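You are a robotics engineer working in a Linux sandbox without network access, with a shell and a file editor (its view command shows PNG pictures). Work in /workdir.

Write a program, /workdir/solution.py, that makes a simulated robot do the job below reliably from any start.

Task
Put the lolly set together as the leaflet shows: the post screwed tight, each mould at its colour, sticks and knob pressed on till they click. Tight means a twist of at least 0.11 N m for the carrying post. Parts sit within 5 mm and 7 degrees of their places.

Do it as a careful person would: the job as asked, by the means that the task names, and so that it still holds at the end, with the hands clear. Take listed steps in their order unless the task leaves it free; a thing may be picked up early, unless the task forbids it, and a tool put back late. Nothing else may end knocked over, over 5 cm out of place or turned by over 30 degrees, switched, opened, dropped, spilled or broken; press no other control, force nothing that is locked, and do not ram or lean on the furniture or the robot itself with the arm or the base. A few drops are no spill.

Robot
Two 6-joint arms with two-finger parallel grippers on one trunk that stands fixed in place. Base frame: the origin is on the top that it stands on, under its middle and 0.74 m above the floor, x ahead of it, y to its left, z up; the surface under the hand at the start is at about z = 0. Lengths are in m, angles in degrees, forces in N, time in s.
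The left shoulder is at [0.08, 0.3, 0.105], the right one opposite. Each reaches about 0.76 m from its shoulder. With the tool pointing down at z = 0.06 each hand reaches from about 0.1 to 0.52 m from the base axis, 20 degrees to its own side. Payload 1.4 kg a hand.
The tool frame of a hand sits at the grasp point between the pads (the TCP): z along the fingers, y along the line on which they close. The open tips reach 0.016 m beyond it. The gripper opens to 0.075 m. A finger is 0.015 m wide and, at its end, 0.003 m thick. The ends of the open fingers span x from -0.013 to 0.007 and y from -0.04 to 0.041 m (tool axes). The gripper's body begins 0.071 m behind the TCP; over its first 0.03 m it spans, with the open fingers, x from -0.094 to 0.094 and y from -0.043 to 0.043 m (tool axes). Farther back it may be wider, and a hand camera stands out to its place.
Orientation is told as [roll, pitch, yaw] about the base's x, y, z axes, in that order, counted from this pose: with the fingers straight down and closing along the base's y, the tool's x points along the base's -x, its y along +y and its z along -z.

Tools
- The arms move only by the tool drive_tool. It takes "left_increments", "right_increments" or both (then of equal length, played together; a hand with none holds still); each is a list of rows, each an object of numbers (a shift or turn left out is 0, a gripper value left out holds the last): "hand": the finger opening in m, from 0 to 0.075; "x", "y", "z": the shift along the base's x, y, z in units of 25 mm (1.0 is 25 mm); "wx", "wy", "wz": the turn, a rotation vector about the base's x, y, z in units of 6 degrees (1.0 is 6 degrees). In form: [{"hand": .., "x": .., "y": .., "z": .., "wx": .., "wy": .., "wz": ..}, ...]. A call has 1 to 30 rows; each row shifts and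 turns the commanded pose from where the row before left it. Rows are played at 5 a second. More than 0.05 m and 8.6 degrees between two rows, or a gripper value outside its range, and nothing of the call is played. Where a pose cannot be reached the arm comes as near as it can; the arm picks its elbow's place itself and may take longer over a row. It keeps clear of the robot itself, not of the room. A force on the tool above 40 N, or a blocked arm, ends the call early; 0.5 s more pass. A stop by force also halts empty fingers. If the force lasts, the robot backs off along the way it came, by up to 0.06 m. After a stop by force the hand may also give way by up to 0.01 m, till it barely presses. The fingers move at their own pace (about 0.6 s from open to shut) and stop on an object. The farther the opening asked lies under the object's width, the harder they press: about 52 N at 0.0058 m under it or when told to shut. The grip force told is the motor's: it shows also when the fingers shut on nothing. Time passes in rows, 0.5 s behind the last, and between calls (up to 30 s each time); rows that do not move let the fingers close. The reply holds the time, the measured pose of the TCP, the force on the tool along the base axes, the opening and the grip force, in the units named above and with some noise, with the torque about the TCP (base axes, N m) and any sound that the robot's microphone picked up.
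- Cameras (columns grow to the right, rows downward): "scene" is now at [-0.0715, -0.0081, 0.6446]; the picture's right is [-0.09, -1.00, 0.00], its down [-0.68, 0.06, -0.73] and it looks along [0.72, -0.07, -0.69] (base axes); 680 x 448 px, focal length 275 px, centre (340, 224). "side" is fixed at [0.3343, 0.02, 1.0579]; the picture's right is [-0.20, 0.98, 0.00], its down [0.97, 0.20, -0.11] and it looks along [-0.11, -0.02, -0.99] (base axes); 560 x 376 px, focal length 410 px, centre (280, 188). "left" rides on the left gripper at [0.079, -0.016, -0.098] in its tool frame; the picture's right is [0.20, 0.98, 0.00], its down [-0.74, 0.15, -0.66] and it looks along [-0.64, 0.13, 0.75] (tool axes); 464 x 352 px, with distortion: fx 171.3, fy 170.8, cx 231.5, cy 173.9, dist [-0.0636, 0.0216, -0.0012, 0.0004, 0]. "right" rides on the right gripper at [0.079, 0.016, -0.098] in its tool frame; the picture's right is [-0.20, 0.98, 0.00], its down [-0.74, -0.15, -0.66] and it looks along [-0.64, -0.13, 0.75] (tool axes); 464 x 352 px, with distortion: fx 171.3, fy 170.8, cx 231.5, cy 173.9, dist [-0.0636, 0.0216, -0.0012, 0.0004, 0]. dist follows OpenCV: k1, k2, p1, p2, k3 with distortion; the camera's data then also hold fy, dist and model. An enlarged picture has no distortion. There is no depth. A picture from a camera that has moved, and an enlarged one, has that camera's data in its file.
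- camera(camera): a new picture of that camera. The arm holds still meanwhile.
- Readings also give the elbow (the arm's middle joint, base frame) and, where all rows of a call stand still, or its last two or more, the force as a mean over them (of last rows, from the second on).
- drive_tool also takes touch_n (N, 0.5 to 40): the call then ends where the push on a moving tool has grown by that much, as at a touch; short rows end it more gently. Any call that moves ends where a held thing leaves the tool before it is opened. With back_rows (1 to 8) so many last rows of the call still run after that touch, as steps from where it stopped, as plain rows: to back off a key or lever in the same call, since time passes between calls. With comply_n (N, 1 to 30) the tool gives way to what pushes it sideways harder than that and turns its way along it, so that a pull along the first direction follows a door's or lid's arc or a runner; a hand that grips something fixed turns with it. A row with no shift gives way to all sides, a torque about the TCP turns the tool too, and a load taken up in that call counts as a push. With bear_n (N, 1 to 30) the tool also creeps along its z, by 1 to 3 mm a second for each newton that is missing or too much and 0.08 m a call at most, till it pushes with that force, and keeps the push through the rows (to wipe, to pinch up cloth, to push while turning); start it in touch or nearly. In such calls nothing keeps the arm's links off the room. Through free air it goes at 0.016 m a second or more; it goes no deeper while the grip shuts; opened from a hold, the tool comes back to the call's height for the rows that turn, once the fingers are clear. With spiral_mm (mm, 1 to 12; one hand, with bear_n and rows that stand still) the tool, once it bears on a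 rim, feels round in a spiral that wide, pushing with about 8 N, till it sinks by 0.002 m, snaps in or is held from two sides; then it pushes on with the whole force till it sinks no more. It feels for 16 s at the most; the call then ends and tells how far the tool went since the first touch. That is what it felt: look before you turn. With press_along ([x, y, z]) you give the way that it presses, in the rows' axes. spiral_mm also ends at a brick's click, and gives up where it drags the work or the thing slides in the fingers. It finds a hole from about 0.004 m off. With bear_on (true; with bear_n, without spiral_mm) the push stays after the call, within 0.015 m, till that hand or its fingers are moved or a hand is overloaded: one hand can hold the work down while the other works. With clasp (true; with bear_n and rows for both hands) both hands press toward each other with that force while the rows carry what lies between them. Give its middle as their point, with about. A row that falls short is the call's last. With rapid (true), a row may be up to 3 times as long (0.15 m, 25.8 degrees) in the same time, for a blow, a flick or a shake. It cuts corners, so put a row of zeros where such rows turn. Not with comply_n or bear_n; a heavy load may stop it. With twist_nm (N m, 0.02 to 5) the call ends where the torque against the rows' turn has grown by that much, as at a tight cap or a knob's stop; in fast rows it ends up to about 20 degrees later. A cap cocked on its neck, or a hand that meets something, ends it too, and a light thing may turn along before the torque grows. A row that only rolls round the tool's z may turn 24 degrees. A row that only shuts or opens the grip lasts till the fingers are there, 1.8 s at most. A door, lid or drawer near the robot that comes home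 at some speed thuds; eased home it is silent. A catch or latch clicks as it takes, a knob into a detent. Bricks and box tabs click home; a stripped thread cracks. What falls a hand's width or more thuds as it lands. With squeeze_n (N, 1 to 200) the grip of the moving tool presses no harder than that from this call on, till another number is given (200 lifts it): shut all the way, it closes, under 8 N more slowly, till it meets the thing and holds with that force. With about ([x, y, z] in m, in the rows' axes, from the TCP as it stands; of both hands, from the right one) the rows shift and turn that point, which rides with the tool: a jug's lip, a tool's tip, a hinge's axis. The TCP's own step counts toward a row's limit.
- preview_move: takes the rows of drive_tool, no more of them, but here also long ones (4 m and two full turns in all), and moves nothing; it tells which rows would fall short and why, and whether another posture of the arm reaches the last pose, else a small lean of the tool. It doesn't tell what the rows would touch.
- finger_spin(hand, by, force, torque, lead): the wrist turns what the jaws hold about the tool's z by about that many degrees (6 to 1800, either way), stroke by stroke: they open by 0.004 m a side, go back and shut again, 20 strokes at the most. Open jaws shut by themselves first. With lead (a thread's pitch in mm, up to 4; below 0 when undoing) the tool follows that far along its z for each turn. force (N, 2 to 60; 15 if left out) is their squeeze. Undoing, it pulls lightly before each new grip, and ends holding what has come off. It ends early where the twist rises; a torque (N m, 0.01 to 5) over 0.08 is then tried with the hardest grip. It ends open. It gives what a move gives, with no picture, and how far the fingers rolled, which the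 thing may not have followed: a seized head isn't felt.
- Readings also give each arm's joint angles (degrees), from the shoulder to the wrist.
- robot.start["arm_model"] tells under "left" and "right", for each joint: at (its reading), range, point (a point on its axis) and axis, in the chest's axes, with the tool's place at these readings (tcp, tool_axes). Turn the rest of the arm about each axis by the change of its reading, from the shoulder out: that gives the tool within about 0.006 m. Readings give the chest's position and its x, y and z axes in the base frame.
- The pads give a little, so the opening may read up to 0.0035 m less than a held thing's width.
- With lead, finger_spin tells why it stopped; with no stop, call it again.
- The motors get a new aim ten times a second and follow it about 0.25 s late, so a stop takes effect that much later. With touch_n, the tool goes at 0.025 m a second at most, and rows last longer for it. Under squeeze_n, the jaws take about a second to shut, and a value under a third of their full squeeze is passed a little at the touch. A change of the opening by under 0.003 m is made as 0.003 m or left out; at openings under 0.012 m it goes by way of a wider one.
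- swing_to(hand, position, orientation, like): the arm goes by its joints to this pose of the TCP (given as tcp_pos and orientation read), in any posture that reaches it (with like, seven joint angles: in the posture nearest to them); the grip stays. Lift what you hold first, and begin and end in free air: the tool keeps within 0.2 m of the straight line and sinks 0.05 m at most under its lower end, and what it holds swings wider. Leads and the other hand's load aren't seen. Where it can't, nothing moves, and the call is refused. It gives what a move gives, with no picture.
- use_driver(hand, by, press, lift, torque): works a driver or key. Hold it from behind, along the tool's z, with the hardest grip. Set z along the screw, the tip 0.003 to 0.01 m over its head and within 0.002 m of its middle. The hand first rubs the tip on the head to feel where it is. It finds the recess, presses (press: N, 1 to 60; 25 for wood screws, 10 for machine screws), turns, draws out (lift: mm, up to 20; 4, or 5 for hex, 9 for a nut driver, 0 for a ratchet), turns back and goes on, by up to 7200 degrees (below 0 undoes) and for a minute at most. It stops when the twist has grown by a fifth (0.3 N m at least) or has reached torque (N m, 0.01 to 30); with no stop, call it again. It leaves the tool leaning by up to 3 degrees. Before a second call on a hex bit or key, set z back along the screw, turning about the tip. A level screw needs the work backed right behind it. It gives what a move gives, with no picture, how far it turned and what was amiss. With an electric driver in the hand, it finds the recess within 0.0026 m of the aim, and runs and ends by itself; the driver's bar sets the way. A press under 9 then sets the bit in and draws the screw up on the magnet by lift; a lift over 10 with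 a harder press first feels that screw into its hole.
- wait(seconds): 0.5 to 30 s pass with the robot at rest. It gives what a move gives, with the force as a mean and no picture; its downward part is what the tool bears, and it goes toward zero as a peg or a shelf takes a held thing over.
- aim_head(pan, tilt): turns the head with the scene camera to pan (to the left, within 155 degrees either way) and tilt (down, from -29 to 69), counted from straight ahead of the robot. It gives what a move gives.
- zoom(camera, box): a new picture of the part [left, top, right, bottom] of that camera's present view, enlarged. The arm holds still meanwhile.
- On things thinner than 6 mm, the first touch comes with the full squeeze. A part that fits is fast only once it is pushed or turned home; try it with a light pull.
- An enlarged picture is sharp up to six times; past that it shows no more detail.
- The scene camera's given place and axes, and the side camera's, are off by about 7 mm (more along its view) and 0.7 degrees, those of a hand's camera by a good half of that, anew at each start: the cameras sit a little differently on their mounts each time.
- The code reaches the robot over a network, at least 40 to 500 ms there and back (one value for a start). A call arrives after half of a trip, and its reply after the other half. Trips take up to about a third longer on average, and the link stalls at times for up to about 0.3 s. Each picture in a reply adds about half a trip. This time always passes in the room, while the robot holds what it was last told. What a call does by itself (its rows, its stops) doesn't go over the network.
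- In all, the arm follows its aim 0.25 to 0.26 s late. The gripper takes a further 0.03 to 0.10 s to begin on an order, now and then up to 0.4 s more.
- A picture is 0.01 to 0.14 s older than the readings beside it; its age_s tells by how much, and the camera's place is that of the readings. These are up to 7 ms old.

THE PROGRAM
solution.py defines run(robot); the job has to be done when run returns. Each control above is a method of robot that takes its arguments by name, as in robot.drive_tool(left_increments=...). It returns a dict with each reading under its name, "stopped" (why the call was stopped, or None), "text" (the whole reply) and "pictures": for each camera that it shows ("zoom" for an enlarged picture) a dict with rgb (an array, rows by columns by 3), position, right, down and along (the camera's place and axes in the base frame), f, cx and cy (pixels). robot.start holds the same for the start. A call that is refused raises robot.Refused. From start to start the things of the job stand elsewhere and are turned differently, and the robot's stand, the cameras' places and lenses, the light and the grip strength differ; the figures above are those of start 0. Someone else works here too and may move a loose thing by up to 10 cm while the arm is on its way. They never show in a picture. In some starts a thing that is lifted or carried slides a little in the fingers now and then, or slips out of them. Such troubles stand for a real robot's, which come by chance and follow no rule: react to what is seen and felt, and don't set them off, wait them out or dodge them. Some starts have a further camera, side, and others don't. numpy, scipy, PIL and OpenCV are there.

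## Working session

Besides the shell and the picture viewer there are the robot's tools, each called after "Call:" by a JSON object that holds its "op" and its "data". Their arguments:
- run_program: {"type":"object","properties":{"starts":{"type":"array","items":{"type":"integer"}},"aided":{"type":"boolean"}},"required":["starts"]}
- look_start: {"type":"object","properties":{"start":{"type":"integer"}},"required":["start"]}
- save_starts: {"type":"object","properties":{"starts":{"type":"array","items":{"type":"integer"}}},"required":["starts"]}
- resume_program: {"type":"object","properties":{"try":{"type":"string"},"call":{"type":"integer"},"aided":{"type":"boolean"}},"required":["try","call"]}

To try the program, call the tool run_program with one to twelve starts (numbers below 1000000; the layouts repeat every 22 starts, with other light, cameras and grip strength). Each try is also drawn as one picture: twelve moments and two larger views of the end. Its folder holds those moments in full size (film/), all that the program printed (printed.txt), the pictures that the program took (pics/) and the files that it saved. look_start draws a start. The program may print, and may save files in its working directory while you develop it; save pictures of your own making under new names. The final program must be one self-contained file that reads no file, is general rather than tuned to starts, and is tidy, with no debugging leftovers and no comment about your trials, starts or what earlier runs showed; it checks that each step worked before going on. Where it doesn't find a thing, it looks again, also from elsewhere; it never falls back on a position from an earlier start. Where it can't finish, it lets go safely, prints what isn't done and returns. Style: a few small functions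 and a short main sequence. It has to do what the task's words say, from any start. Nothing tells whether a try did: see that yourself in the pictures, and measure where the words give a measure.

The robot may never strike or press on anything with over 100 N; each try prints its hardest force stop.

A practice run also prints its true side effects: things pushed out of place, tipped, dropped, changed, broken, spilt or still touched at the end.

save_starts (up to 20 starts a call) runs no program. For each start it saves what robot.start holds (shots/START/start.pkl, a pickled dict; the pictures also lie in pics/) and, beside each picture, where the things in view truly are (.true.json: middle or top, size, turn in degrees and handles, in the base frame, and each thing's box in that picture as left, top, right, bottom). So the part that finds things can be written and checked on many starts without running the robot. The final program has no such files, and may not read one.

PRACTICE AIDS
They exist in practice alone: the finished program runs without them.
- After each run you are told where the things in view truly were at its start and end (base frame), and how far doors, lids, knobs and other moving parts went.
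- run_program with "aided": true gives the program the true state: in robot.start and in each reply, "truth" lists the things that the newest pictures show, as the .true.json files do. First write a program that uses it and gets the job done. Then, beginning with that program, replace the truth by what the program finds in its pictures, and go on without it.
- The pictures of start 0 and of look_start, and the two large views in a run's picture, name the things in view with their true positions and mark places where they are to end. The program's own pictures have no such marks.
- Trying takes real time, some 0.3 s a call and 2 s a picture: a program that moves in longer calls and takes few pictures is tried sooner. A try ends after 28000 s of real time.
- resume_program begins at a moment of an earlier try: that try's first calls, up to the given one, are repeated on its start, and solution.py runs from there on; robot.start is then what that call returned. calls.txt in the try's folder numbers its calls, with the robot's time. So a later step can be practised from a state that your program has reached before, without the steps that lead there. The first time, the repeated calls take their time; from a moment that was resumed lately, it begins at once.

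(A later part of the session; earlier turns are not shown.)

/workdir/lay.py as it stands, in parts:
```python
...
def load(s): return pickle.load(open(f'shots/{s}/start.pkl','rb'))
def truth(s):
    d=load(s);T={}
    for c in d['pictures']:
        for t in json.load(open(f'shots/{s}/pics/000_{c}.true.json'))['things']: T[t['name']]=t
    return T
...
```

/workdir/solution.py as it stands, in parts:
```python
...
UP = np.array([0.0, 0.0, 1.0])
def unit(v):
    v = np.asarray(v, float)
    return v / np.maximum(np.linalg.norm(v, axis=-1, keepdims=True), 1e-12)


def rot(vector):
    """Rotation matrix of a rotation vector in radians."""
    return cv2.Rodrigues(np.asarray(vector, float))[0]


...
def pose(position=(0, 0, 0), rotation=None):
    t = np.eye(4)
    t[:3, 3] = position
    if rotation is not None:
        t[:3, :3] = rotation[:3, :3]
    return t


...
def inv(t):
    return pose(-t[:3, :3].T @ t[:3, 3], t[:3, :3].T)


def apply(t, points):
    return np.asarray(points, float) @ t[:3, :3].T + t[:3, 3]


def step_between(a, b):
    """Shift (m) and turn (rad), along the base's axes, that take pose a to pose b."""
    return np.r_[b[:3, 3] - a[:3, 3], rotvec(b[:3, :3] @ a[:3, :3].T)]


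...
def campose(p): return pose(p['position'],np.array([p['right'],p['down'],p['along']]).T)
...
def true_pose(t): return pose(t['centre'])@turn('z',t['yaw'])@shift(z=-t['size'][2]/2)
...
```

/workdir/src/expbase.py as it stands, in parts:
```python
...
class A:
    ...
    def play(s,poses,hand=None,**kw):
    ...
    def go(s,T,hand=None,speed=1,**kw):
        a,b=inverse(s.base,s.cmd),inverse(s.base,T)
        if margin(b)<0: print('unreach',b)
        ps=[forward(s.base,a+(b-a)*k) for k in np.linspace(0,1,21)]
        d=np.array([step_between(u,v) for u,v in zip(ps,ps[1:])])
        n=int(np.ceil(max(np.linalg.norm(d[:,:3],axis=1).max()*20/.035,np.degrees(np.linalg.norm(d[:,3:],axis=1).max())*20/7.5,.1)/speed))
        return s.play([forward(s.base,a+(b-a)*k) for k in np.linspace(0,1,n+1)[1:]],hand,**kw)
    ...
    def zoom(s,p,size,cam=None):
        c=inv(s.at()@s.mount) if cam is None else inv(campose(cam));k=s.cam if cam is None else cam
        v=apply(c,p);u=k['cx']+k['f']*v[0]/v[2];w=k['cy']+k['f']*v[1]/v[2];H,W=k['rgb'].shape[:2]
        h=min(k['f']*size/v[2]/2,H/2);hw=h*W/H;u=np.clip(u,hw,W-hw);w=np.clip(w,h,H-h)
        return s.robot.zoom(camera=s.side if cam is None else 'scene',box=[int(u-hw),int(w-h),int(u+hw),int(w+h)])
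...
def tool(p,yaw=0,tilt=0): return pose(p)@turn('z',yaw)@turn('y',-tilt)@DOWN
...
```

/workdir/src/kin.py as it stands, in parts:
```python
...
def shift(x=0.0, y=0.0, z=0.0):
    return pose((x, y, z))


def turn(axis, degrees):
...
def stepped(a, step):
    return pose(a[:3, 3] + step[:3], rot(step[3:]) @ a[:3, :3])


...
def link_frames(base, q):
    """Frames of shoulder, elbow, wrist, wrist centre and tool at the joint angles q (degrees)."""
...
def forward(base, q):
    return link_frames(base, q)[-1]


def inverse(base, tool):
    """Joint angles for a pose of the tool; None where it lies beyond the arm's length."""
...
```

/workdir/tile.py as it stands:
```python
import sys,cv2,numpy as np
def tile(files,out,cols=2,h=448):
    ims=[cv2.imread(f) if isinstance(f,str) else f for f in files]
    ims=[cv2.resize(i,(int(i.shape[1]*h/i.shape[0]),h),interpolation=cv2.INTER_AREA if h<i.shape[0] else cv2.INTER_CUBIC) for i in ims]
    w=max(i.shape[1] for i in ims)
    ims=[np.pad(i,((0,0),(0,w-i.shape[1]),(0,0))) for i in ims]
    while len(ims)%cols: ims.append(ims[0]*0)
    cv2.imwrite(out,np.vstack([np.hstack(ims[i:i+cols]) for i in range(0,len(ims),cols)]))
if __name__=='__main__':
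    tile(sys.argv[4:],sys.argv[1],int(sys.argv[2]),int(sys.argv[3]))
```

```bash
cd /workdir
cat > src/fit.py <<'E'

# ---------------------------------------------------------------- shapes and how they are fitted to pictures


def box(x, y, z):
    return np.array([(a, b, c) for a in x for b in y for c in z], float)


def ring(radius, z, sides=24):
    a = 2 * np.pi * np.arange(sides) / sides
    return np.c_[radius * np.cos(a), radius * np.sin(a), np.full(sides, z)]


def oblong(length, width, z, corner=0.0, at=(0, 0)):
    """Outline, counter-clockwise, of a level rectangle with rounded corners."""
    points = []
    for k, (sx, sy) in enumerate([(1, 1), (-1, 1), (-1, -1), (1, -1)]):
        for a in np.linspace(0, np.pi / 2, 5 if corner else 1) + k * np.pi / 2:
            points.append((at[0] + sx * (length / 2 - corner) + corner * np.cos(a),
                           at[1] + sy * (width / 2 - corner) + corner * np.sin(a), z))
    return np.array(points)


def along(a, b, spacing):
    n = max(1, int(round(np.linalg.norm(b - a) / spacing)))
    return a + (b - a) * ((np.arange(n) + 0.5) / n)[:, None]


class Shape:
    """A thing as convex pieces (mm), with the outlines of its bright top faces (holes run clockwise)."""

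    def __init__(self, pieces, faces=(), spacing=3.0, silhouette=True):
        self.pieces = [np.vstack(p) / 1000 for p in pieces]
        self.planes, edges = [], []
        for corners in self.pieces:
            hull = ConvexHull(corners)
            self.planes.append(np.unique(hull.equations.round(7), axis=0))
            for i, neighbours in enumerate(hull.neighbors):
                for k, j in enumerate(neighbours):
                    n, m = hull.equations[i, :3], hull.equations[j, :3]
                    if j > i and n @ m < 0.99999:
                        a, b = corners[np.delete(hull.simplices[i], k)]
                        edges += [(p, unit(b - a), n, m, n + m) for p in along(a, b, spacing / 1000)]
        self.skin = np.array([e[0] for e in edges])
        edges = edges if silhouette else []
        self.drawn = np.zeros(len(edges), bool)
        for outline in faces:
            for a, b in zip(outline / 1000, np.roll(outline, -1, 0) / 1000):
                t = unit(b - a)
                edges += [(p, t, UP, -UP, np.cross(t, UP)) for p in along(a, b, spacing / 1000)]
        self.drawn = np.r_[self.drawn, np.ones(len(edges) - len(self.drawn), bool)]
        if edges:
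            self.points, self.tangents, self.first, self.second, self.outward = map(np.array, zip(*edges))
        corners = np.vstack(self.pieces)
        self.centre = (corners.min(0) + corners.max(0)) / 2
        self.radius = np.linalg.norm(corners - self.centre, axis=1).max()

    def distance(self, points):
        """How far points in the shape's own frame lie outside it, at the least."""
        return np.min([(points @ p[:, :3].T + p[:, 3]).max(1) for p in self.planes], axis=0)

    def hides(self, eye, points, grow):
        """Which points the shape, grown by so much, hides from the eye (all in its own frame)."""
        hidden = np.zeros(len(points), bool)
        for p in self.planes:
            start = p[:, :3] @ eye + p[:, 3] - grow
            rate = (points - eye) @ p[:, :3].T
            t = -start / np.where(np.abs(rate) < 1e-12, 1e-12, rate)
            enter = np.where(rate < 0, t, 0).max(1)
            hidden |= enter < np.where(rate >= 0, t, 1).min(1)
        return hidden


class View:
    """A picture without distortion, and the camera's frame in the base's."""

    def __init__(self, picture, frame):
        self.rgb = cv2.GaussianBlur(picture["rgb"].astype(np.float32), (0, 0), 0.8)
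        self.f, self.middle = picture["f"], np.array([picture["cx"], picture["cy"]]) - 0.5
        self.size = np.array(self.rgb.shape[1::-1])
        self.frame = frame
        self.blockers = []
        self.maps = {}

    def project(self, points):
        p = apply(inv(self.frame), points)
        return p[..., :2] / np.maximum(p[..., 2:], 1e-3) * self.f + self.middle

    def rays(self, pixels):
        p = (np.asarray(pixels, float) - self.middle) / self.f
        return np.concatenate([p, np.ones_like(p[..., :1])], -1) @ self.frame[:3, :3].T

    def on_level(self, pixels, z):
        rays, eye = self.rays(pixels), self.frame[:3, 3]
        return eye + rays * (z - eye[2]) / np.minimum(rays[..., 2:], -1e-3)

    def likeness(self, colour):
        if colour not in self.maps:
            self.maps[colour] = likeness(self.rgb, colour).astype(np.float32)
        return self.maps[colour]


def sample(image, pixels):
    p = pixels.astype(np.float32)
    return cv2.remap(image, p[..., 0], p[..., 1], cv2.INTER_LINEAR, borderMode=cv2.BORDER_REPLICATE)


def visible_edges(view, shape, at):
    """Points of the shape's outline that the view shows: index, place, pixel and outward direction."""
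    eye = apply(inv(at), view.frame[:3, 3])
    to_eye = eye - shape.points
    front, back = (shape.first * to_eye).sum(1) > 0, (shape.second * to_eye).sum(1) > 0
    index = np.flatnonzero(np.where(shape.drawn, front, front != back))
    local = shape.points[index]
    points = apply(at, local)
    pixels = view.project(points)
    keep = ((pixels > 3) & (pixels < view.size - 4)).all(1)
    beside = local + unit(shape.outward[index]) * 2e-4
    behind = eye + (beside - eye) * np.where(shape.drawn[index], 0.995, 3.0)[:, None]
    keep &= ~shape.hides(eye, behind, 0.0)
    for other, place, grow in view.blockers:
        to_other = inv(place)
        keep &= ~other.hides(apply(to_other, view.frame[:3, 3]), apply(to_other, points), grow)
    index, points, pixels = index[keep], points[keep], pixels[keep]
    tangent = view.project(points + shape.tangents[index] @ at[:3, :3].T * 1e-3) - pixels
    outward = view.project(points + shape.outward[index] @ at[:3, :3].T * 1e-3) - pixels
    normals = unit(tangent[:, ::-1] * (1, -1))
    return index, points, pixels, normals * np.where((normals * outward).sum(1) < 0, -1, 1)[:, None]


def best_offset(view, colour, pixels, normals, reach):
    """The shift of the whole outline, in pixels, that lays it best on the edges of that colour."""
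    stride = max(2.0, reach / 16)
    soft = cv2.GaussianBlur(view.likeness(colour), (0, 0), stride * 0.8)
    grid = np.arange(-reach, reach + 1e-6, stride)
    offsets = np.stack(np.meshgrid(grid, grid), -1).reshape(-1, 1, 2)
    few = slice(None, None, max(1, len(pixels) // 200))
    p, n = pixels[few] + offsets, normals[few] * stride * 1.5
    score = np.clip(sample(soft, p - n) - sample(soft, p + n), -0.1, 0.4).mean(1)
    return offsets[np.argmax(score * (1 - 0.15 * (offsets[:, 0] ** 2).sum(1) / reach ** 2)), 0]


def nearest_edges(view, colour, pixels, normals, drawn, reach):
    """For each point of an outline, how far out the picture's edge lies, and how clear it is (0 to 1)."""
    s = np.arange(-int(reach) - 4, int(reach) + 5, dtype=float)
    line = pixels[:, None] + normals[:, None] * s[:, None]
    rgb, like = sample(view.rgb, line), sample(view.likeness(colour), line)
    slope = np.linalg.norm(rgb[:, 2:] - rgb[:, :-2], axis=2)
    a, b, c = slope[:, 2:-4], slope[:, 3:-3], slope[:, 4:-2]
    inner, outer = rgb[:, 1:-7].sum(2), rgb[:, 7:-1].sum(2)
    darker = np.clip(6 * (inner - outer) / (inner + 30), 0, 1) * (like[:, 2:-6] > 0.3)
    fades = np.clip(2 * (like[:, 1:-7] - like[:, 7:-1]), 0, 1)
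    clear = np.where(drawn[:, None], np.maximum(darker, fades), fades) * np.clip(b / 14, 0, 1) * (b >= a) * (b > c)
    s = s[4:-4]
    best = np.argmax(clear * np.sqrt(b) / (1 + (s / reach) ** 2), axis=1)
    a, b, c, clear = (v[np.arange(len(best)), best] for v in (a, b, c, clear))
    return s[best] + np.clip(0.5 * (c - a) / np.maximum(2 * b - a - c, 1e-3), -0.5, 0.5), clear


class Fit:
    """Where a thing is, the share of its outline that was found, and how many points bear that out."""

    def __init__(self, at, share, count, spread):
        self.at, self.share, self.count, self.spread = at, share, count, spread


def fit(views, shape, colour, guess, slack, pivot=None, search=0.0, reach=0.004):
    """Move the shape from its guessed pose till its outline lies on the edges that the views show.

    slack is how far the guess may be off (mm and degrees), along and about the axes of the frame pivot."""
    pivot = guess @ pose(shape.centre) if pivot is None else pivot
    held, moved = inv(pivot) @ guess, np.zeros(6)
    prior = np.diag(1 / np.r_[np.array(slack[:3]) / 1000, np.radians(slack[3:])] ** 2)
    rounds = ([None] if search else []) + list(np.geomspace(reach, 0.0007, 9))
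    for wide in rounds:
        frame = pivot @ pose(moved[:3], rot(moved[3:]))
        matrix, vector, shown, count = prior.copy(), -prior @ moved, 0, 0
        for view in views:
            index, points, pixels, normals = visible_edges(view, shape, frame @ held)
            if len(index) < 4:
                continue
            scale = view.f / np.median(apply(inv(view.frame), points)[:, 2])
            if wide is None:
                miss = normals @ best_offset(view, colour, pixels, normals, search * scale)
                weight = np.full(len(miss), 0.02)
            else:
                span = max(2.5, wide * scale)
                miss, clear = nearest_edges(view, colour, pixels, normals, shape.drawn[index], span)
                weight = 0.25 * clear / (1 + (3 * miss / span) ** 2) ** 2 / max(1.0, span / 3)
                shown, count = shown + len(miss), count + np.sum((clear > 0.2) & (np.abs(miss) < span * 0.6))
            axes = pivot[:3, :3].T
            moves = [np.tile(a, (len(points), 1)) for a in axes] + [np.cross(a, points - frame[:3, 3]) for a in axes]
            slopes = ((view.project(points + 1e-5 * np.array(moves)) - pixels) * normals).sum(2) / 1e-5
            matrix += (slopes * weight) @ slopes.T
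            vector += (slopes * weight) @ miss
        moved += np.linalg.solve(matrix, vector)
    spread = np.sqrt(np.diag(np.linalg.inv(matrix))) * np.repeat([1000, np.degrees(1)], 3)
    return Fit(pivot @ pose(moved[:3], rot(moved[3:])) @ held, count / max(shown, 1), count, spread)
E
cat > src/things.py <<'E'

COLUMN, ROW, DECK = 72, 40, 46
POCKETS = {"red": (-COLUMN, ROW), "orange": (0, ROW), "yellow": (COLUMN, ROW),
           "green": (-COLUMN, -ROW), "blue": (0, -ROW), "purple": (COLUMN, -ROW)}
STAND = Shape([[box((-110, 110), (-70, 70), (0, DECK))]],
              [oblong(220, 140, DECK)] + [oblong(43, 24.7, DECK, at=p)[::-1] for p in POCKETS.values()]
              + [oblong(36, 8, DECK + 0.2, at=(x, y * 61 / ROW))[::-1] for x, y in POCKETS.values()], 4, silhouette=False)
def likeness(rgb, colour):
    low = rgb.min(2)
    return np.clip(low / np.percentile(low, 97), 0, 1) ** 2
E
cat > dev.py <<'E'
import sys,pickle,glob,json
from tile import tile
def lib(*names):
    g={}
    for n in names: exec(compile(open(f'/workdir/src/{n}.py').read(),f'/workdir/src/{n}.py','exec'),g)
    return g
def draw(g,view,items,k=2):
    import cv2,numpy as np
    im=cv2.resize(np.clip(view.rgb,0,255).astype('u1')[:,:,::-1],None,fx=k,fy=k,interpolation=cv2.INTER_CUBIC)
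    for shape,at,col in items:
        for p in g['visible_edges'](view,shape,at)[2]: cv2.circle(im,tuple(np.round(((p+.5)*k-.5)*16).astype(int)),16,col,-1,cv2.LINE_AA,4)
    return im
E
cat > /tmp/t.py <<'E'
import sys;sys.path[:0]=['/workdir']
from dev import *
g=lib('kin','fit','things','expbase');globals().update(g)
from lay import truth
import time
for s in (1,9):
    V=pickle.load(open(f'/workdir/runs/006_start{s}/views.pkl','rb'));S=true_pose(truth(s)['lolly stand']);ims=[];out=[]
    for v in V:
        if v['name']!='stand': continue
        w=View(v['pic'],campose(v['pic']));t=time.time()
        F=fit([w],STAND,'white',S,[10,10,10,4,4,4],pivot=w.frame,search=.035,reach=.012)
        F=fit([w],STAND,'white',F.at,[30,30,30,10,10,10],reach=.005)
        cam=S@inv(F.at)@w.frame;d=step_between(w.frame,cam)
        if s==1 and len(out)%3==0: print(v['side'],round(F.share,2),F.count,F.spread,d[:3]*1000,np.degrees(d[3:]),round(time.time()-t,2))
        out.append(dict(side=v['side'],tool=v['tool'],cmd=v['cmd'],read=w.frame,seen=inv(F.at)@w.frame,share=F.share,spread=F.spread,S=S))
        ims.append(draw(g,w,[(STAND,F.at,(0,0,255))],1))
    pickle.dump(out,open(f'/tmp/cal{s}.pkl','wb'));print(np.array([o['share'] for o in out]))
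    if s==1: tile(ims[0:22:4]+ims[28:50:4],'/tmp/a.png',4,300)
E
python3 /tmp/t.py
```

```text
left 0.99 513 [0.86 0.54 0.56 0.14 0.11 0.12] [ 2.98 -3.55  8.77] [-0.99 -3.83 -1.42] 0.08
left 1.0 428 [0.38 0.27 0.4  0.2  0.18 0.14] [-1.18 -0.7   6.54] [-0.03 -2.49 -1.77] 0.05
left 1.0 406 [0.6  0.34 0.72 0.29 0.22 0.1 ] [ 1.8  -8.94  8.46] [-1.44 -1.91 -1.56] 0.05
left 1.0 514 [0.51 0.47 0.53 0.17 0.14 0.11] [-0.79 -1.71  4.6 ] [-0.86 -2.5  -1.6 ] 0.06
left 0.99 513 [0.35 0.67 0.49 0.13 0.14 0.15] [-4.44 -3.16  5.23] [-0.88 -0.99 -1.55] 0.06
left 1.0 505 [0.47 0.12 0.33 0.2  0.12 0.07] [0.73 1.46 5.51] [ 0.31 -3.21 -1.74] 0.07
left 1.0 507 [0.15 0.43 0.29 0.12 0.15 0.16] [-6.3  -2.96  6.11] [-0.37 -0.28 -1.2 ] 0.06
left 0.99 509 [0.88 0.59 0.56 0.16 0.13 0.13] [ 0.24 -1.05  3.76] [-0.32 -3.33 -1.7 ] 0.07
left 0.99 509 [0.3  0.47 0.41 0.14 0.16 0.14] [-4.72 -1.42  7.34] [-0.56 -1.18 -1.4 ] 0.07
left 0.99 511 [0.3  0.47 0.4  0.14 0.16 0.14] [-5.01 -1.29  6.92] [-0.48 -1.19 -1.45] 0.06
right 0.98 508 [0.31 0.78 0.46 0.12 0.14 0.18] [-8.06  1.94 10.7 ] [ 0.23 -1.23  0.05] 0.06
right 1.0 512 [0.16 0.44 0.33 0.13 0.13 0.12] [-6.67 -0.83 10.83] [-0.34 -1.44 -0.25] 0.07
right 0.98 508 [0.37 0.89 0.5  0.12 0.13 0.18] [-8.13 -0.81  9.73] [ 0.69 -1.69 -0.16] 0.07
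right 1.0 443 [0.16 0.44 0.42 0.17 0.19 0.16] [-10.3    5.24   9.64] [ 0.09 -1.14  0.15] 0.06
right 1.0 516 [0.13 0.43 0.32 0.13 0.16 0.15] [-8.23  4.27  9.99] [ 0.08 -1.1  -0.12] 0.06
right 0.89 460 [0.53 1.05 0.49 0.12 0.12 0.19] [-5.95 -2.19  9.45] [-0.15 -1.96 -0.27] 0.07
right 0.88 454 [0.18 0.62 0.31 0.13 0.13 0.18] [-9.1   2.76  7.7 ] [ 0.07 -1.1  -0.24] 0.07
right 0.99 490 [0.15 0.44 0.31 0.13 0.15 0.15] [-8.93  4.53 10.65] [ 0.1  -1.06  0.16] 0.06
right 0.99 470 [0.15 0.45 0.33 0.14 0.15 0.15] [-8.9   4.75 10.14] [ 0.13 -1.16  0.15] 0.05
[0.99 0.99 1.   1.   1.   1.   1.   0.99 1.   1.   1.   0.99 0.99 0.97 1.   1.   0.99 1.   1.   0.98 1.   0.99 0.99 0.99 0.99 0.99 0.99 0.99 1.   1.   0.98 0.91 1.   1.   0.88 0.99 0.98 0.97 1.
 1.   0.96 0.99 1.   1.   0.94 0.89 1.   1.   0.88 0.96 1.   0.99 0.99 1.   0.99 1.  ]
[0.99 0.77 1.   1.   1.   0.94 1.   0.83 1.   1.   1.   0.97 1.   1.   0.97 1.   0.99 1.   0.91 1.   1.   1.   0.99 0.99 0.99 0.99 0.99 0.99 0.33 0.73 0.44 0.2  0.42 0.38 0.4  0.53 0.4  0.19 0.93
 0.54 0.33 0.34 0.41 0.87 0.81 0.82 0.36 0.85 0.42 1.   0.24 0.21 0.23 0.24 0.22 0.24]
```

View /tmp/a.png

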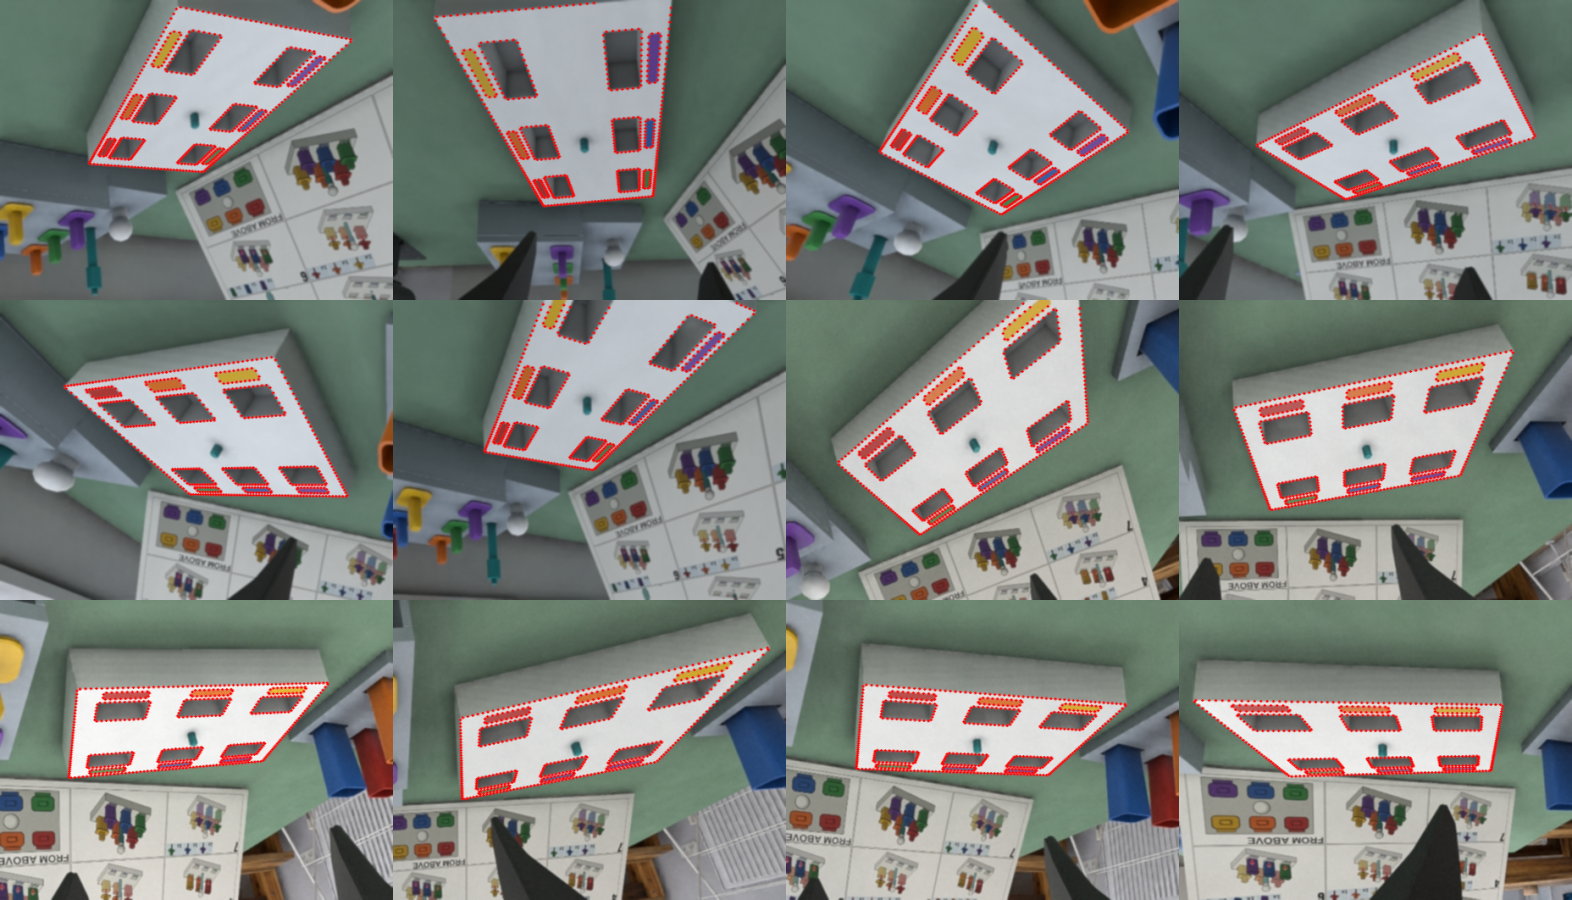

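```bash
cd /workdir; cat > /tmp/t.py <<'E'
import sys;sys.path[:0]=['/workdir']
from dev import *
g=lib('kin','fit','things','expbase');globals().update(g)
from lay import truth
for s in (9,):
    V=pickle.load(open(f'/workdir/runs/006_start{s}/views.pkl','rb'));S=true_pose(truth(s)['lolly stand']);ims=[];out=[]
    for v in V:
        if v['name']!='stand': continue
        w=View(v['pic'],campose(v['pic']))
        F=fit([w],STAND,'white',S,[10,10,10,6,6,6],pivot=w.frame,search=.07,reach=.012)
        F=fit([w],STAND,'white',F.at,[30,30,30,10,10,10],reach=.008)
        cam=S@inv(F.at)@w.frame;d=step_between(w.frame,cam)
        if len(out)%5==0: print(v['side'],round(F.share,2),F.count,d[:3]*1000,np.degrees(d[3:]))
        out.append(dict(side=v['side'],tool=v['tool'],cmd=v['cmd'],read=w.frame,seen=inv(F.at)@w.frame,share=F.share,spread=F.spread,S=S))
        ims.append(draw(g,w,[(STAND,F.at,(0,0,255)),(STAND,S,(255,0,0))],1))
    pickle.dump(out,open(f'/tmp/cal{s}.pkl','wb'));print(np.array([o['share'] for o in out]))
    tile(ims[28:52:3],'/tmp/a.png',4,260)
E
python3 /tmp/t.py
cat > calib.py <<'E'
import sys;sys.path[:0]=['/workdir']
from dev import *
g=lib('kin','expbase');globals().update(g)
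from scipy.optimize import least_squares
def grav(base,q):
    fr=link_frames(base,q);sh,el,wr,ce,to=fr
    ms=[(1.24,apply(sh,(0,0,.13)),1),(.85,apply(el,(.12,0,.05)),2),(.46,apply(wr,(0,0,-.04)),3),(.35,apply(ce,(0,0,-.02)),4),(.6,apply(to,(-.04,0,-.09)),5)]
    ax=[(base[:3,3],UP),(sh[:3,3],sh[:3,1]),(el[:3,3],el[:3,1]),(wr[:3,3],wr[:3,1]),(ce[:3,3],-ce[:3,0]),(ce[:3,3],-ce[:3,2])]
    return np.array([sum(m*np.cross(p-o,(0,0,-9.81))@a for m,p,k in ms if k>=j) for j,(o,a) in enumerate(ax)])
for s in sys.argv[1:]:
  D=pickle.load(open(f'/tmp/cal{s}.pkl','rb'))
  for side in('left','right'):
    d=[o for o in D if o['side']==side and o['share']>.85];base=shift(.06,.3 if side=='left' else -.3)
    mount=inv(d[0]['tool'])@d[0]['read'];ms=np.mean([step_between(mount,inv(o['tool'])@o['read']) for o in d],0);mount=stepped(mount,ms)
    Q=[inverse(base,o['read']@inv(mount)) for o in d];G=[grav(base,q) for q in Q]
    for name,use in(('off',0),('off+grav',1),('off+grav+gain',2),('off+grav+sign',3)):
        def res(x):
            r=[]
            for o,q,gq in zip(d,Q,G):
                qq=q+x[:6]+(x[15:21]*gq if use else 0)+(x[21:27]*(q-Q[0])/50 if use==2 else 0)+(x[21:27]*np.tanh(gq/.05) if use==3 else 0)
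                cam=forward(base,qq)@mount@pose(x[6:9]/1000,rot(np.radians(x[9:12])))
                S=o['S']@shift(x[12]/1000,x[13]/1000)@turn('z',x[14])
                e=step_between(S,cam@inv(o['seen'])) ; e[:3]=apply(cam@inv(o['seen']),(0,0,.046))-apply(S,(0,0,.046))
                r.append(np.r_[e[:3]*1000,np.degrees(e[3:])*4])
            return np.r_[np.ravel(r),x[:6]/3,x[6:9]/4,x[9:12]/.4,x[12:15]/.3,x[15:21]/2,x[21:27]/1]
        o=least_squares(res,np.zeros(27));r=o.fun[:len(d)*6].reshape(-1,6)
        print(s,side,len(d),name,'rms',r.std(0)/[1,1,1,4,4,4],'off',o.x[:6],'mnt',o.x[6:12],'g',o.x[15:21],o.x[21:27])
E
python3 calib.py 1 9
```

```text
left 0.99 511 [ 2.21 13.11 13.53] [ 2.39 -1.34 -1.9 ]
left 0.94 475 [ 6.25  9.68 13.49] [ 2.4  -1.24 -2.13]
left 1.0 384 [-1.94 12.59 10.05] [ 4.31 -1.08 -2.36]
left 1.0 399 [ 1.61 13.68 12.99] [ 3.59 -1.1  -2.33]
left 1.0 348 [-3.66 10.43  9.52] [ 4.39 -0.52 -2.29]
left 0.99 319 [-4.67  8.94 11.94] [ 4.05  0.32 -2.24]
right 0.98 508 [  3.93 -16.15   4.58] [-6.37  0.24  0.16]
right 0.52 270 [-7.73 16.45 17.87] [-8.65 -0.81 -1.43]
right 0.74 381 [ 20.72 -17.29   7.3 ] [-5.37  1.88  2.04]
right 0.83 426 [ 5.   -6.06  5.48] [-3.39  4.11  1.86]
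right 0.3 91 [-5.17 -6.47 18.29] [-4.09  3.83 -6.16]
right 0.37 123 [  2.05 -10.93  14.41] [-6.49  3.29 -1.91]
[0.99 0.77 1.   1.   1.   0.94 1.   0.91 1.   1.   1.   0.97 1.   1.   0.97 1.   0.99 1.   0.91 1.   1.   1.   0.99 0.99 0.99 0.99 0.99 0.99 0.43 0.97 0.98 0.98 1.   0.36 0.4  0.52 0.38 0.99 0.93
 0.54 0.74 1.   1.   0.87 0.81 0.83 0.36 0.85 0.5  1.   0.3  0.99 0.28 1.   1.   0.37]
1 left 28 off rms [1.22 1.1  1.67 0.23 0.12 0.17] off [-0.7  -0.23 -1.25 -0.79  0.39  2.22] mnt [ 1.9   0.61 -2.24 -0.05  0.21  0.18] g [0. 0. 0. 0. 0. 0.] [0. 0. 0. 0. 0. 0.]
1 left 28 off+grav rms [0.83 0.86 0.8  0.14 0.14 0.15] off [-0.81 -0.8  -3.6  -0.34  0.22  2.06] mnt [ 2.1   0.78 -1.47  0.11  0.14  0.12] g [ 0.    0.08  0.52 -0.66  0.09 -0.02] [0. 0. 0. 0. 0. 0.]
1 left 28 off+grav+gain rms [0.69 0.76 0.73 0.13 0.13 0.17] off [-0.78 -0.57 -3.91  0.03  0.28  2.1 ] mnt [ 2.21 -0.62 -1.05  0.13  0.14  0.11] g [ 0.   -0.06  0.48 -0.98  0.23  0.11] [ 0.15  0.45 -0.41 -0.7   0.12  0.01]
1 left 28 off+grav+sign rms [0.82 0.87 0.69 0.14 0.14 0.15] off [-0.8  -0.94 -2.66 -0.4   0.27  2.08] mnt [ 2.13  0.89 -1.52  0.09  0.14  0.11] g [-0.    0.07  0.39 -0.53 -0.7   0.  ] [-0.    0.16 -0.3  -0.04  0.16  0.02]
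1 right 28 off rms [1.09 1.6  1.39 0.27 0.14 0.19] off [ 0.5   0.09 -1.43  0.31  0.55 -0.31] mnt [ 0.94  2.93 -8.76 -0.15 -0.17 -0.19] g [0. 0. 0. 0. 0. 0.] [0. 0. 0. 0. 0. 0.]
1 right 28 off+grav rms [0.82 1.07 0.82 0.16 0.11 0.19] off [ 0.76 -0.43 -3.55  0.86  0.9  -0.18] mnt [ 1.04  3.42 -8.01  0.24 -0.13 -0.15] g [ 0.    0.06  0.48 -0.93 -0.34  0.02] [0. 0. 0. 0. 0. 0.]
1 right 28 off+grav+gain rms [0.87 0.94 0.77 0.16 0.09 0.17] off [ 0.82  0.41 -3.76  1.22  0.93 -0.13] mnt [ 0.79  2.2  -7.39  0.15 -0.11 -0.13] g [ 0.   -0.12  0.46 -1.08  0.05 -0.05] [-0.23  0.66 -0.4  -0.6  -0.08 -0.01]
1 right 28 off+grav+sign rms [0.82 1.05 0.83 0.16 0.11 0.19] off [ 0.76 -0.41 -3.35  0.81  0.9  -0.17] mnt [ 1.04  3.37 -7.99  0.24 -0.13 -0.15] g [-0.    0.07  0.51 -0.97 -0.18  0.01] [-0.   -0.03 -0.37  0.09 -0.03  0.07]
9 left 27 off rms [1.37 1.59 1.41 0.16 0.16 0.16] off [ 0.12  0.92 -2.49  3.27 -0.83  3.08] mnt [-1.17  4.94 -6.69 -0.03  0.12  0.21] g [0. 0. 0. 0. 0. 0.] [0. 0. 0. 0. 0. 0.]
9 left 27 off+grav rms [1.1  1.52 0.9  0.19 0.16 0.17] off [ 0.06  1.41 -6.4   3.92 -0.89  3.03] mnt [-0.85  3.7  -6.24  0.07  0.1   0.19] g [-0.   -0.08  0.69 -0.53 -0.4   0.38] [0. 0. 0. 0. 0. 0.]
9 left 27 off+grav+gain rms [0.85 1.06 0.92 0.19 0.17 0.2 ] off [-0.11  1.98 -6.15  3.99 -1.1   2.76] mnt [-0.92  3.2  -6.72 -0.06  0.1   0.18] g [ 0.   -0.14  0.56 -0.81 -0.71 -0.31] [-0.62 -0.14 -0.5  -0.69 -0.48 -0.24]
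9 left 27 off+grav+sign rms [1.1  1.48 0.87 0.19 0.15 0.18] off [ 0.05  1.38 -5.57  3.48 -0.91  3.01] mnt [-0.8   3.71 -6.31  0.08  0.11  0.19] g [-0.   -0.08  0.64 -0.49  0.32  0.15] [-0.    0.08 -0.62  0.39 -0.14  0.75]
9 right 14 off rms [2.18 3.44 2.52 0.42 0.3  0.13] off [-1.19  1.74 -3.29  6.11  2.72 -3.17] mnt [ 3.34 -1.29 -0.43  0.43 -0.3  -0.44] g [0. 0. 0. 0. 0. 0.] [0. 0. 0. 0. 0. 0.]
9 right 14 off+grav rms [2.08 3.07 1.52 0.52 0.25 0.2 ] off [-1.18  2.92 -9.64  6.    2.59 -3.11] mnt [ 2.87 -1.12 -2.34  0.39 -0.41 -0.52] g [ 0.   -0.24  1.29 -0.39 -1.61  0.23] [0. 0. 0. 0. 0. 0.]
9 right 14 off+grav+gain rms [1.41 2.03 1.62 0.47 0.28 0.36] off [-1.2   3.66 -4.49  6.74  2.88 -2.56] mnt [ 3.29 -3.14 -2.76  0.14 -0.26 -0.39] g [-0.   -0.23  0.03 -1.24 -0.82 -0.35] [-1.18 -0.58 -0.88 -2.33 -0.54 -0.45]
9 right 14 off+grav+sign rms [2.14 2.87 1.5  0.51 0.28 0.19] off [-1.17  2.92 -8.87  5.44  2.67 -3.  ] mnt [ 3.09 -1.04 -2.38  0.41 -0.4  -0.51] g [ 0.   -0.22  1.34 -0.49  0.61  0.12] [ 0.   -0.06 -0.98  0.6  -0.39  0.61]
```

View /tmp/a.png

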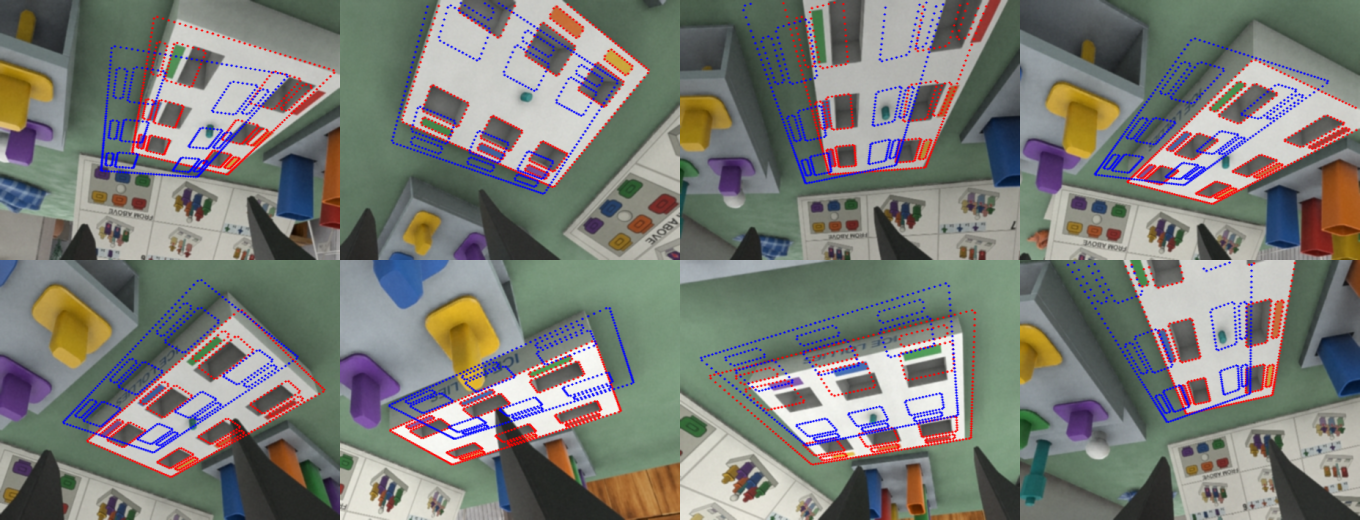

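```bash
cd /workdir; cat > src/exp3.py <<'E'
def run(robot):
    T={t['name']:t for t in robot.start['truth']}
    S=true_pose(T['lolly stand']);out=[]
    arms={s:A(robot,s) for s in('left','right')};L,R=arms['left'],arms['right']
    for s,a in arms.items():
        sg=1 if s=='left' else -1
        a.line(tool((.38,sg*.29,.2),0,25));a.go(tool((.3,sg*.28,.26),0,30))
    def snap(a,name,p,size,cam=None):
        r=a.zoom(p,size,cam);out.append(dict(name=name,side=a.side if cam is None else 'scene',pic=r['pictures']['zoom'],tool=a.at(),cmd=a.cmd,width=a.r[a.side+'_width'],truth=r.get('truth')))
    c=lambda n:np.array(T[n]['centre'])
    robot.aim_head(pan=0,tilt=52);sc=robot.camera(camera='scene')['pictures']['scene']
    R.go(tool((.2,-.42,.26),-40,30));L.go(tool((.2,.42,.26),40,30))
    snap(R,'yellow lolly stick',c('yellow lolly stick'),.1,sc)
    snap(R,'tall drainer',c('tall drainer'),.27,sc)
    snap(R,'carrying post',c('carrying post'),.15,sc)
    snap(R,'low',c('green lolly mould')+(.04,0,0),.24,sc)
    for t,names in ((tool((.33,-.29,.17),0,35),['carrying post','ball knob','green lolly stick']),(tool((.38,-.29,.17),0,45),['carrying post','ball knob']),
                    (tool((.27,-.13,.1),20,10),['yellow lolly stick']),(tool((.28,-.13,.1),100,10),['yellow lolly stick']),(tool((.22,-.15,.07),20,45),['yellow lolly stick']),(tool((.17,-.27,.13),0,25),['tall drainer','blue lolly stick'])):
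        R.go(shift(z=.05)@t);R.line(t)
        for n in names: snap(R,n,c(n),{'carrying post':.17,'ball knob':.08,'tall drainer':.3}.get(n,.12))
        R.line(shift(z=.05)@t)
    R.go(tool((.3,-.28,.26),0,30))
    for t in (tool((.25,.24,.13),0,20),tool((.25,.2,.1),0,45)):
        L.go(shift(z=.08)@t);L.line(t);snap(L,'orange lolly mould',c('orange lolly mould'),.13);snap(L,'green lolly mould',c('green lolly mould'),.13)
        L.line(shift(z=.08)@t)
    L.go(tool((.3,.28,.26),0,30))
    # gripper seen by the other hand
    R.go(tool((.25,-.02,.22),0,10));L.go(tool((.25,.12,.3),-90,45))
    for w in (.075,0.0):
        R.play([R.cmd]*4,hand=w);snap(L,'gripper',apply(R.at(),(-.01,0,-.06)),.22);out[-1]['other']=R.at()
    R.go(tool((.25,-.02,.22),70,10))
    for w in (0.0,.075):
        R.play([R.cmd]*4,hand=w);snap(L,'gripper',apply(R.at(),(-.01,0,-.06)),.22);out[-1]['other']=R.at()
    pickle.dump(out,open('views.pkl','wb'))
E
cat src/kin.py src/expbase.py src/exp3.py > solution.py
```

```text
(no output)
```

Call:
{"op": "run_program", "data": {"starts": [22], "aided": true}}

```text
start 22: the program ran to its end; ended at 73 s after 63 calls; force stops 0; side effects: none; picture: runs/007_start22/film.png
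truly, at the start (base frame, m): lolly stand middle [0.37, 0.03, 0.023], turned 174.0 degrees; red lolly mould middle [0.395, 0.245, 0.049], turned -90.0 degrees; orange lolly mould middle [0.315, 0.17, 0.049], turned -90.0 degrees; yellow lolly mould middle [0.394, 0.319, 0.049], turned -90.0 degrees; green lolly mould middle [0.315, 0.244, 0.049], turned -90.0 degrees; blue lolly mould middle [0.395, 0.171, 0.049], turned -90.0 degrees; purple lolly mould middle [0.314, 0.318, 0.049], turned -90.0 degrees; carrying post middle [0.435, -0.34, 0.072], turned -94.0 degrees; ball knob middle [0.442, -0.25, 0.056], turned -94.0 degrees; red lolly stick middle [0.271, -0.357, 0.056], turned -94.0 degrees; orange lolly stick middle [0.351, -0.363, 0.056], turned -94.0 degrees; yellow lolly stick middle [0.295, -0.126, 0.02], turned 118.0 degrees; green lolly stick middle [0.356, -0.289, 0.056], turned -94.0 degrees; blue lolly stick middle [0.276, -0.283, 0.056], turned -94.0 degrees; purple lolly stick middle [0.362, -0.215, 0.056], turned -94.0 degrees; tall drainer middle [0.361, -0.289, 0.032], turned -94.0 degrees
truly, at the end (base frame, m): lolly stand middle [0.37, 0.03, 0.023], turned 174.0 degrees; red lolly mould middle [0.395, 0.245, 0.049], turned -90.0 degrees; orange lolly mould middle [0.315, 0.17, 0.049], turned -90.0 degrees; yellow lolly mould middle [0.394, 0.319, 0.049], turned -90.0 degrees; green lolly mould middle [0.315, 0.244, 0.049], turned -90.0 degrees; blue lolly mould middle [0.395, 0.171, 0.049], turned -90.0 degrees; purple lolly mould middle [0.314, 0.318, 0.049], turned -90.0 degrees; carrying post middle [0.435, -0.34, 0.072], turned -94.0 degrees; ball knob middle [0.442, -0.25, 0.056], turned -94.0 degrees; red lolly stick middle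 [0.271, -0.357, 0.056], turned -94.0 degrees; orange lolly stick middle [0.351, -0.363, 0.056], turned -94.0 degrees; yellow lolly stick middle [0.295, -0.126, 0.02], turned 118.0 degrees; green lolly stick middle [0.356, -0.289, 0.056], turned -94.0 degrees; blue lolly stick middle [0.276, -0.283, 0.056], turned -94.0 degrees; purple lolly stick middle [0.362, -0.215, 0.056], turned -94.0 degrees; tall drainer middle [0.361, -0.289, 0.032], turned -94.0 degrees
truly, parts that move: nutcracker lever turns from 0 (shut) to 87 (open) degrees: -0 at the start, -0 to -0 on the way, -0 at the end
unreach [53.86 20.77 56.33 96.96  8.06 53.44]
!! None ['row 6 (row 6: joint 4 at its end (1 is at the shoulder); short by 0.032 m and 3.0 degrees)']
unreach [-26.21  -8.83  75.95  89.05  39.38  55.16]
unreach [ 56.42  20.92  56.29  93.07  -2.34 -13.39]
!! None ['row 4 (row 4: joint 4 at its end (1 is at the shoulder); short by 0.002 m and 4.0 degrees)']
```

```bash
cd /workdir; cat > /tmp/t.py <<'E'
import sys;sys.path[:0]=['/workdir']
from dev import *
V=pickle.load(open('/workdir/runs/007_start22/views.pkl','rb'))
import cv2
ims=[]
for i,v in enumerate(V):
    im=v['pic']['rgb'][:,:,::-1].copy()
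    if v['side']!='scene': im=im[::-1,::-1].copy()
    cv2.putText(im,str(i),(5,25),0,.8,(0,0,255),2);ims.append(im)
tile(ims[4:22],'/tmp/a.png',4,300)
tile(ims[:4],'/tmp/b.png',2,448)
E
python3 /tmp/t.py
```

```text
(no output)
```

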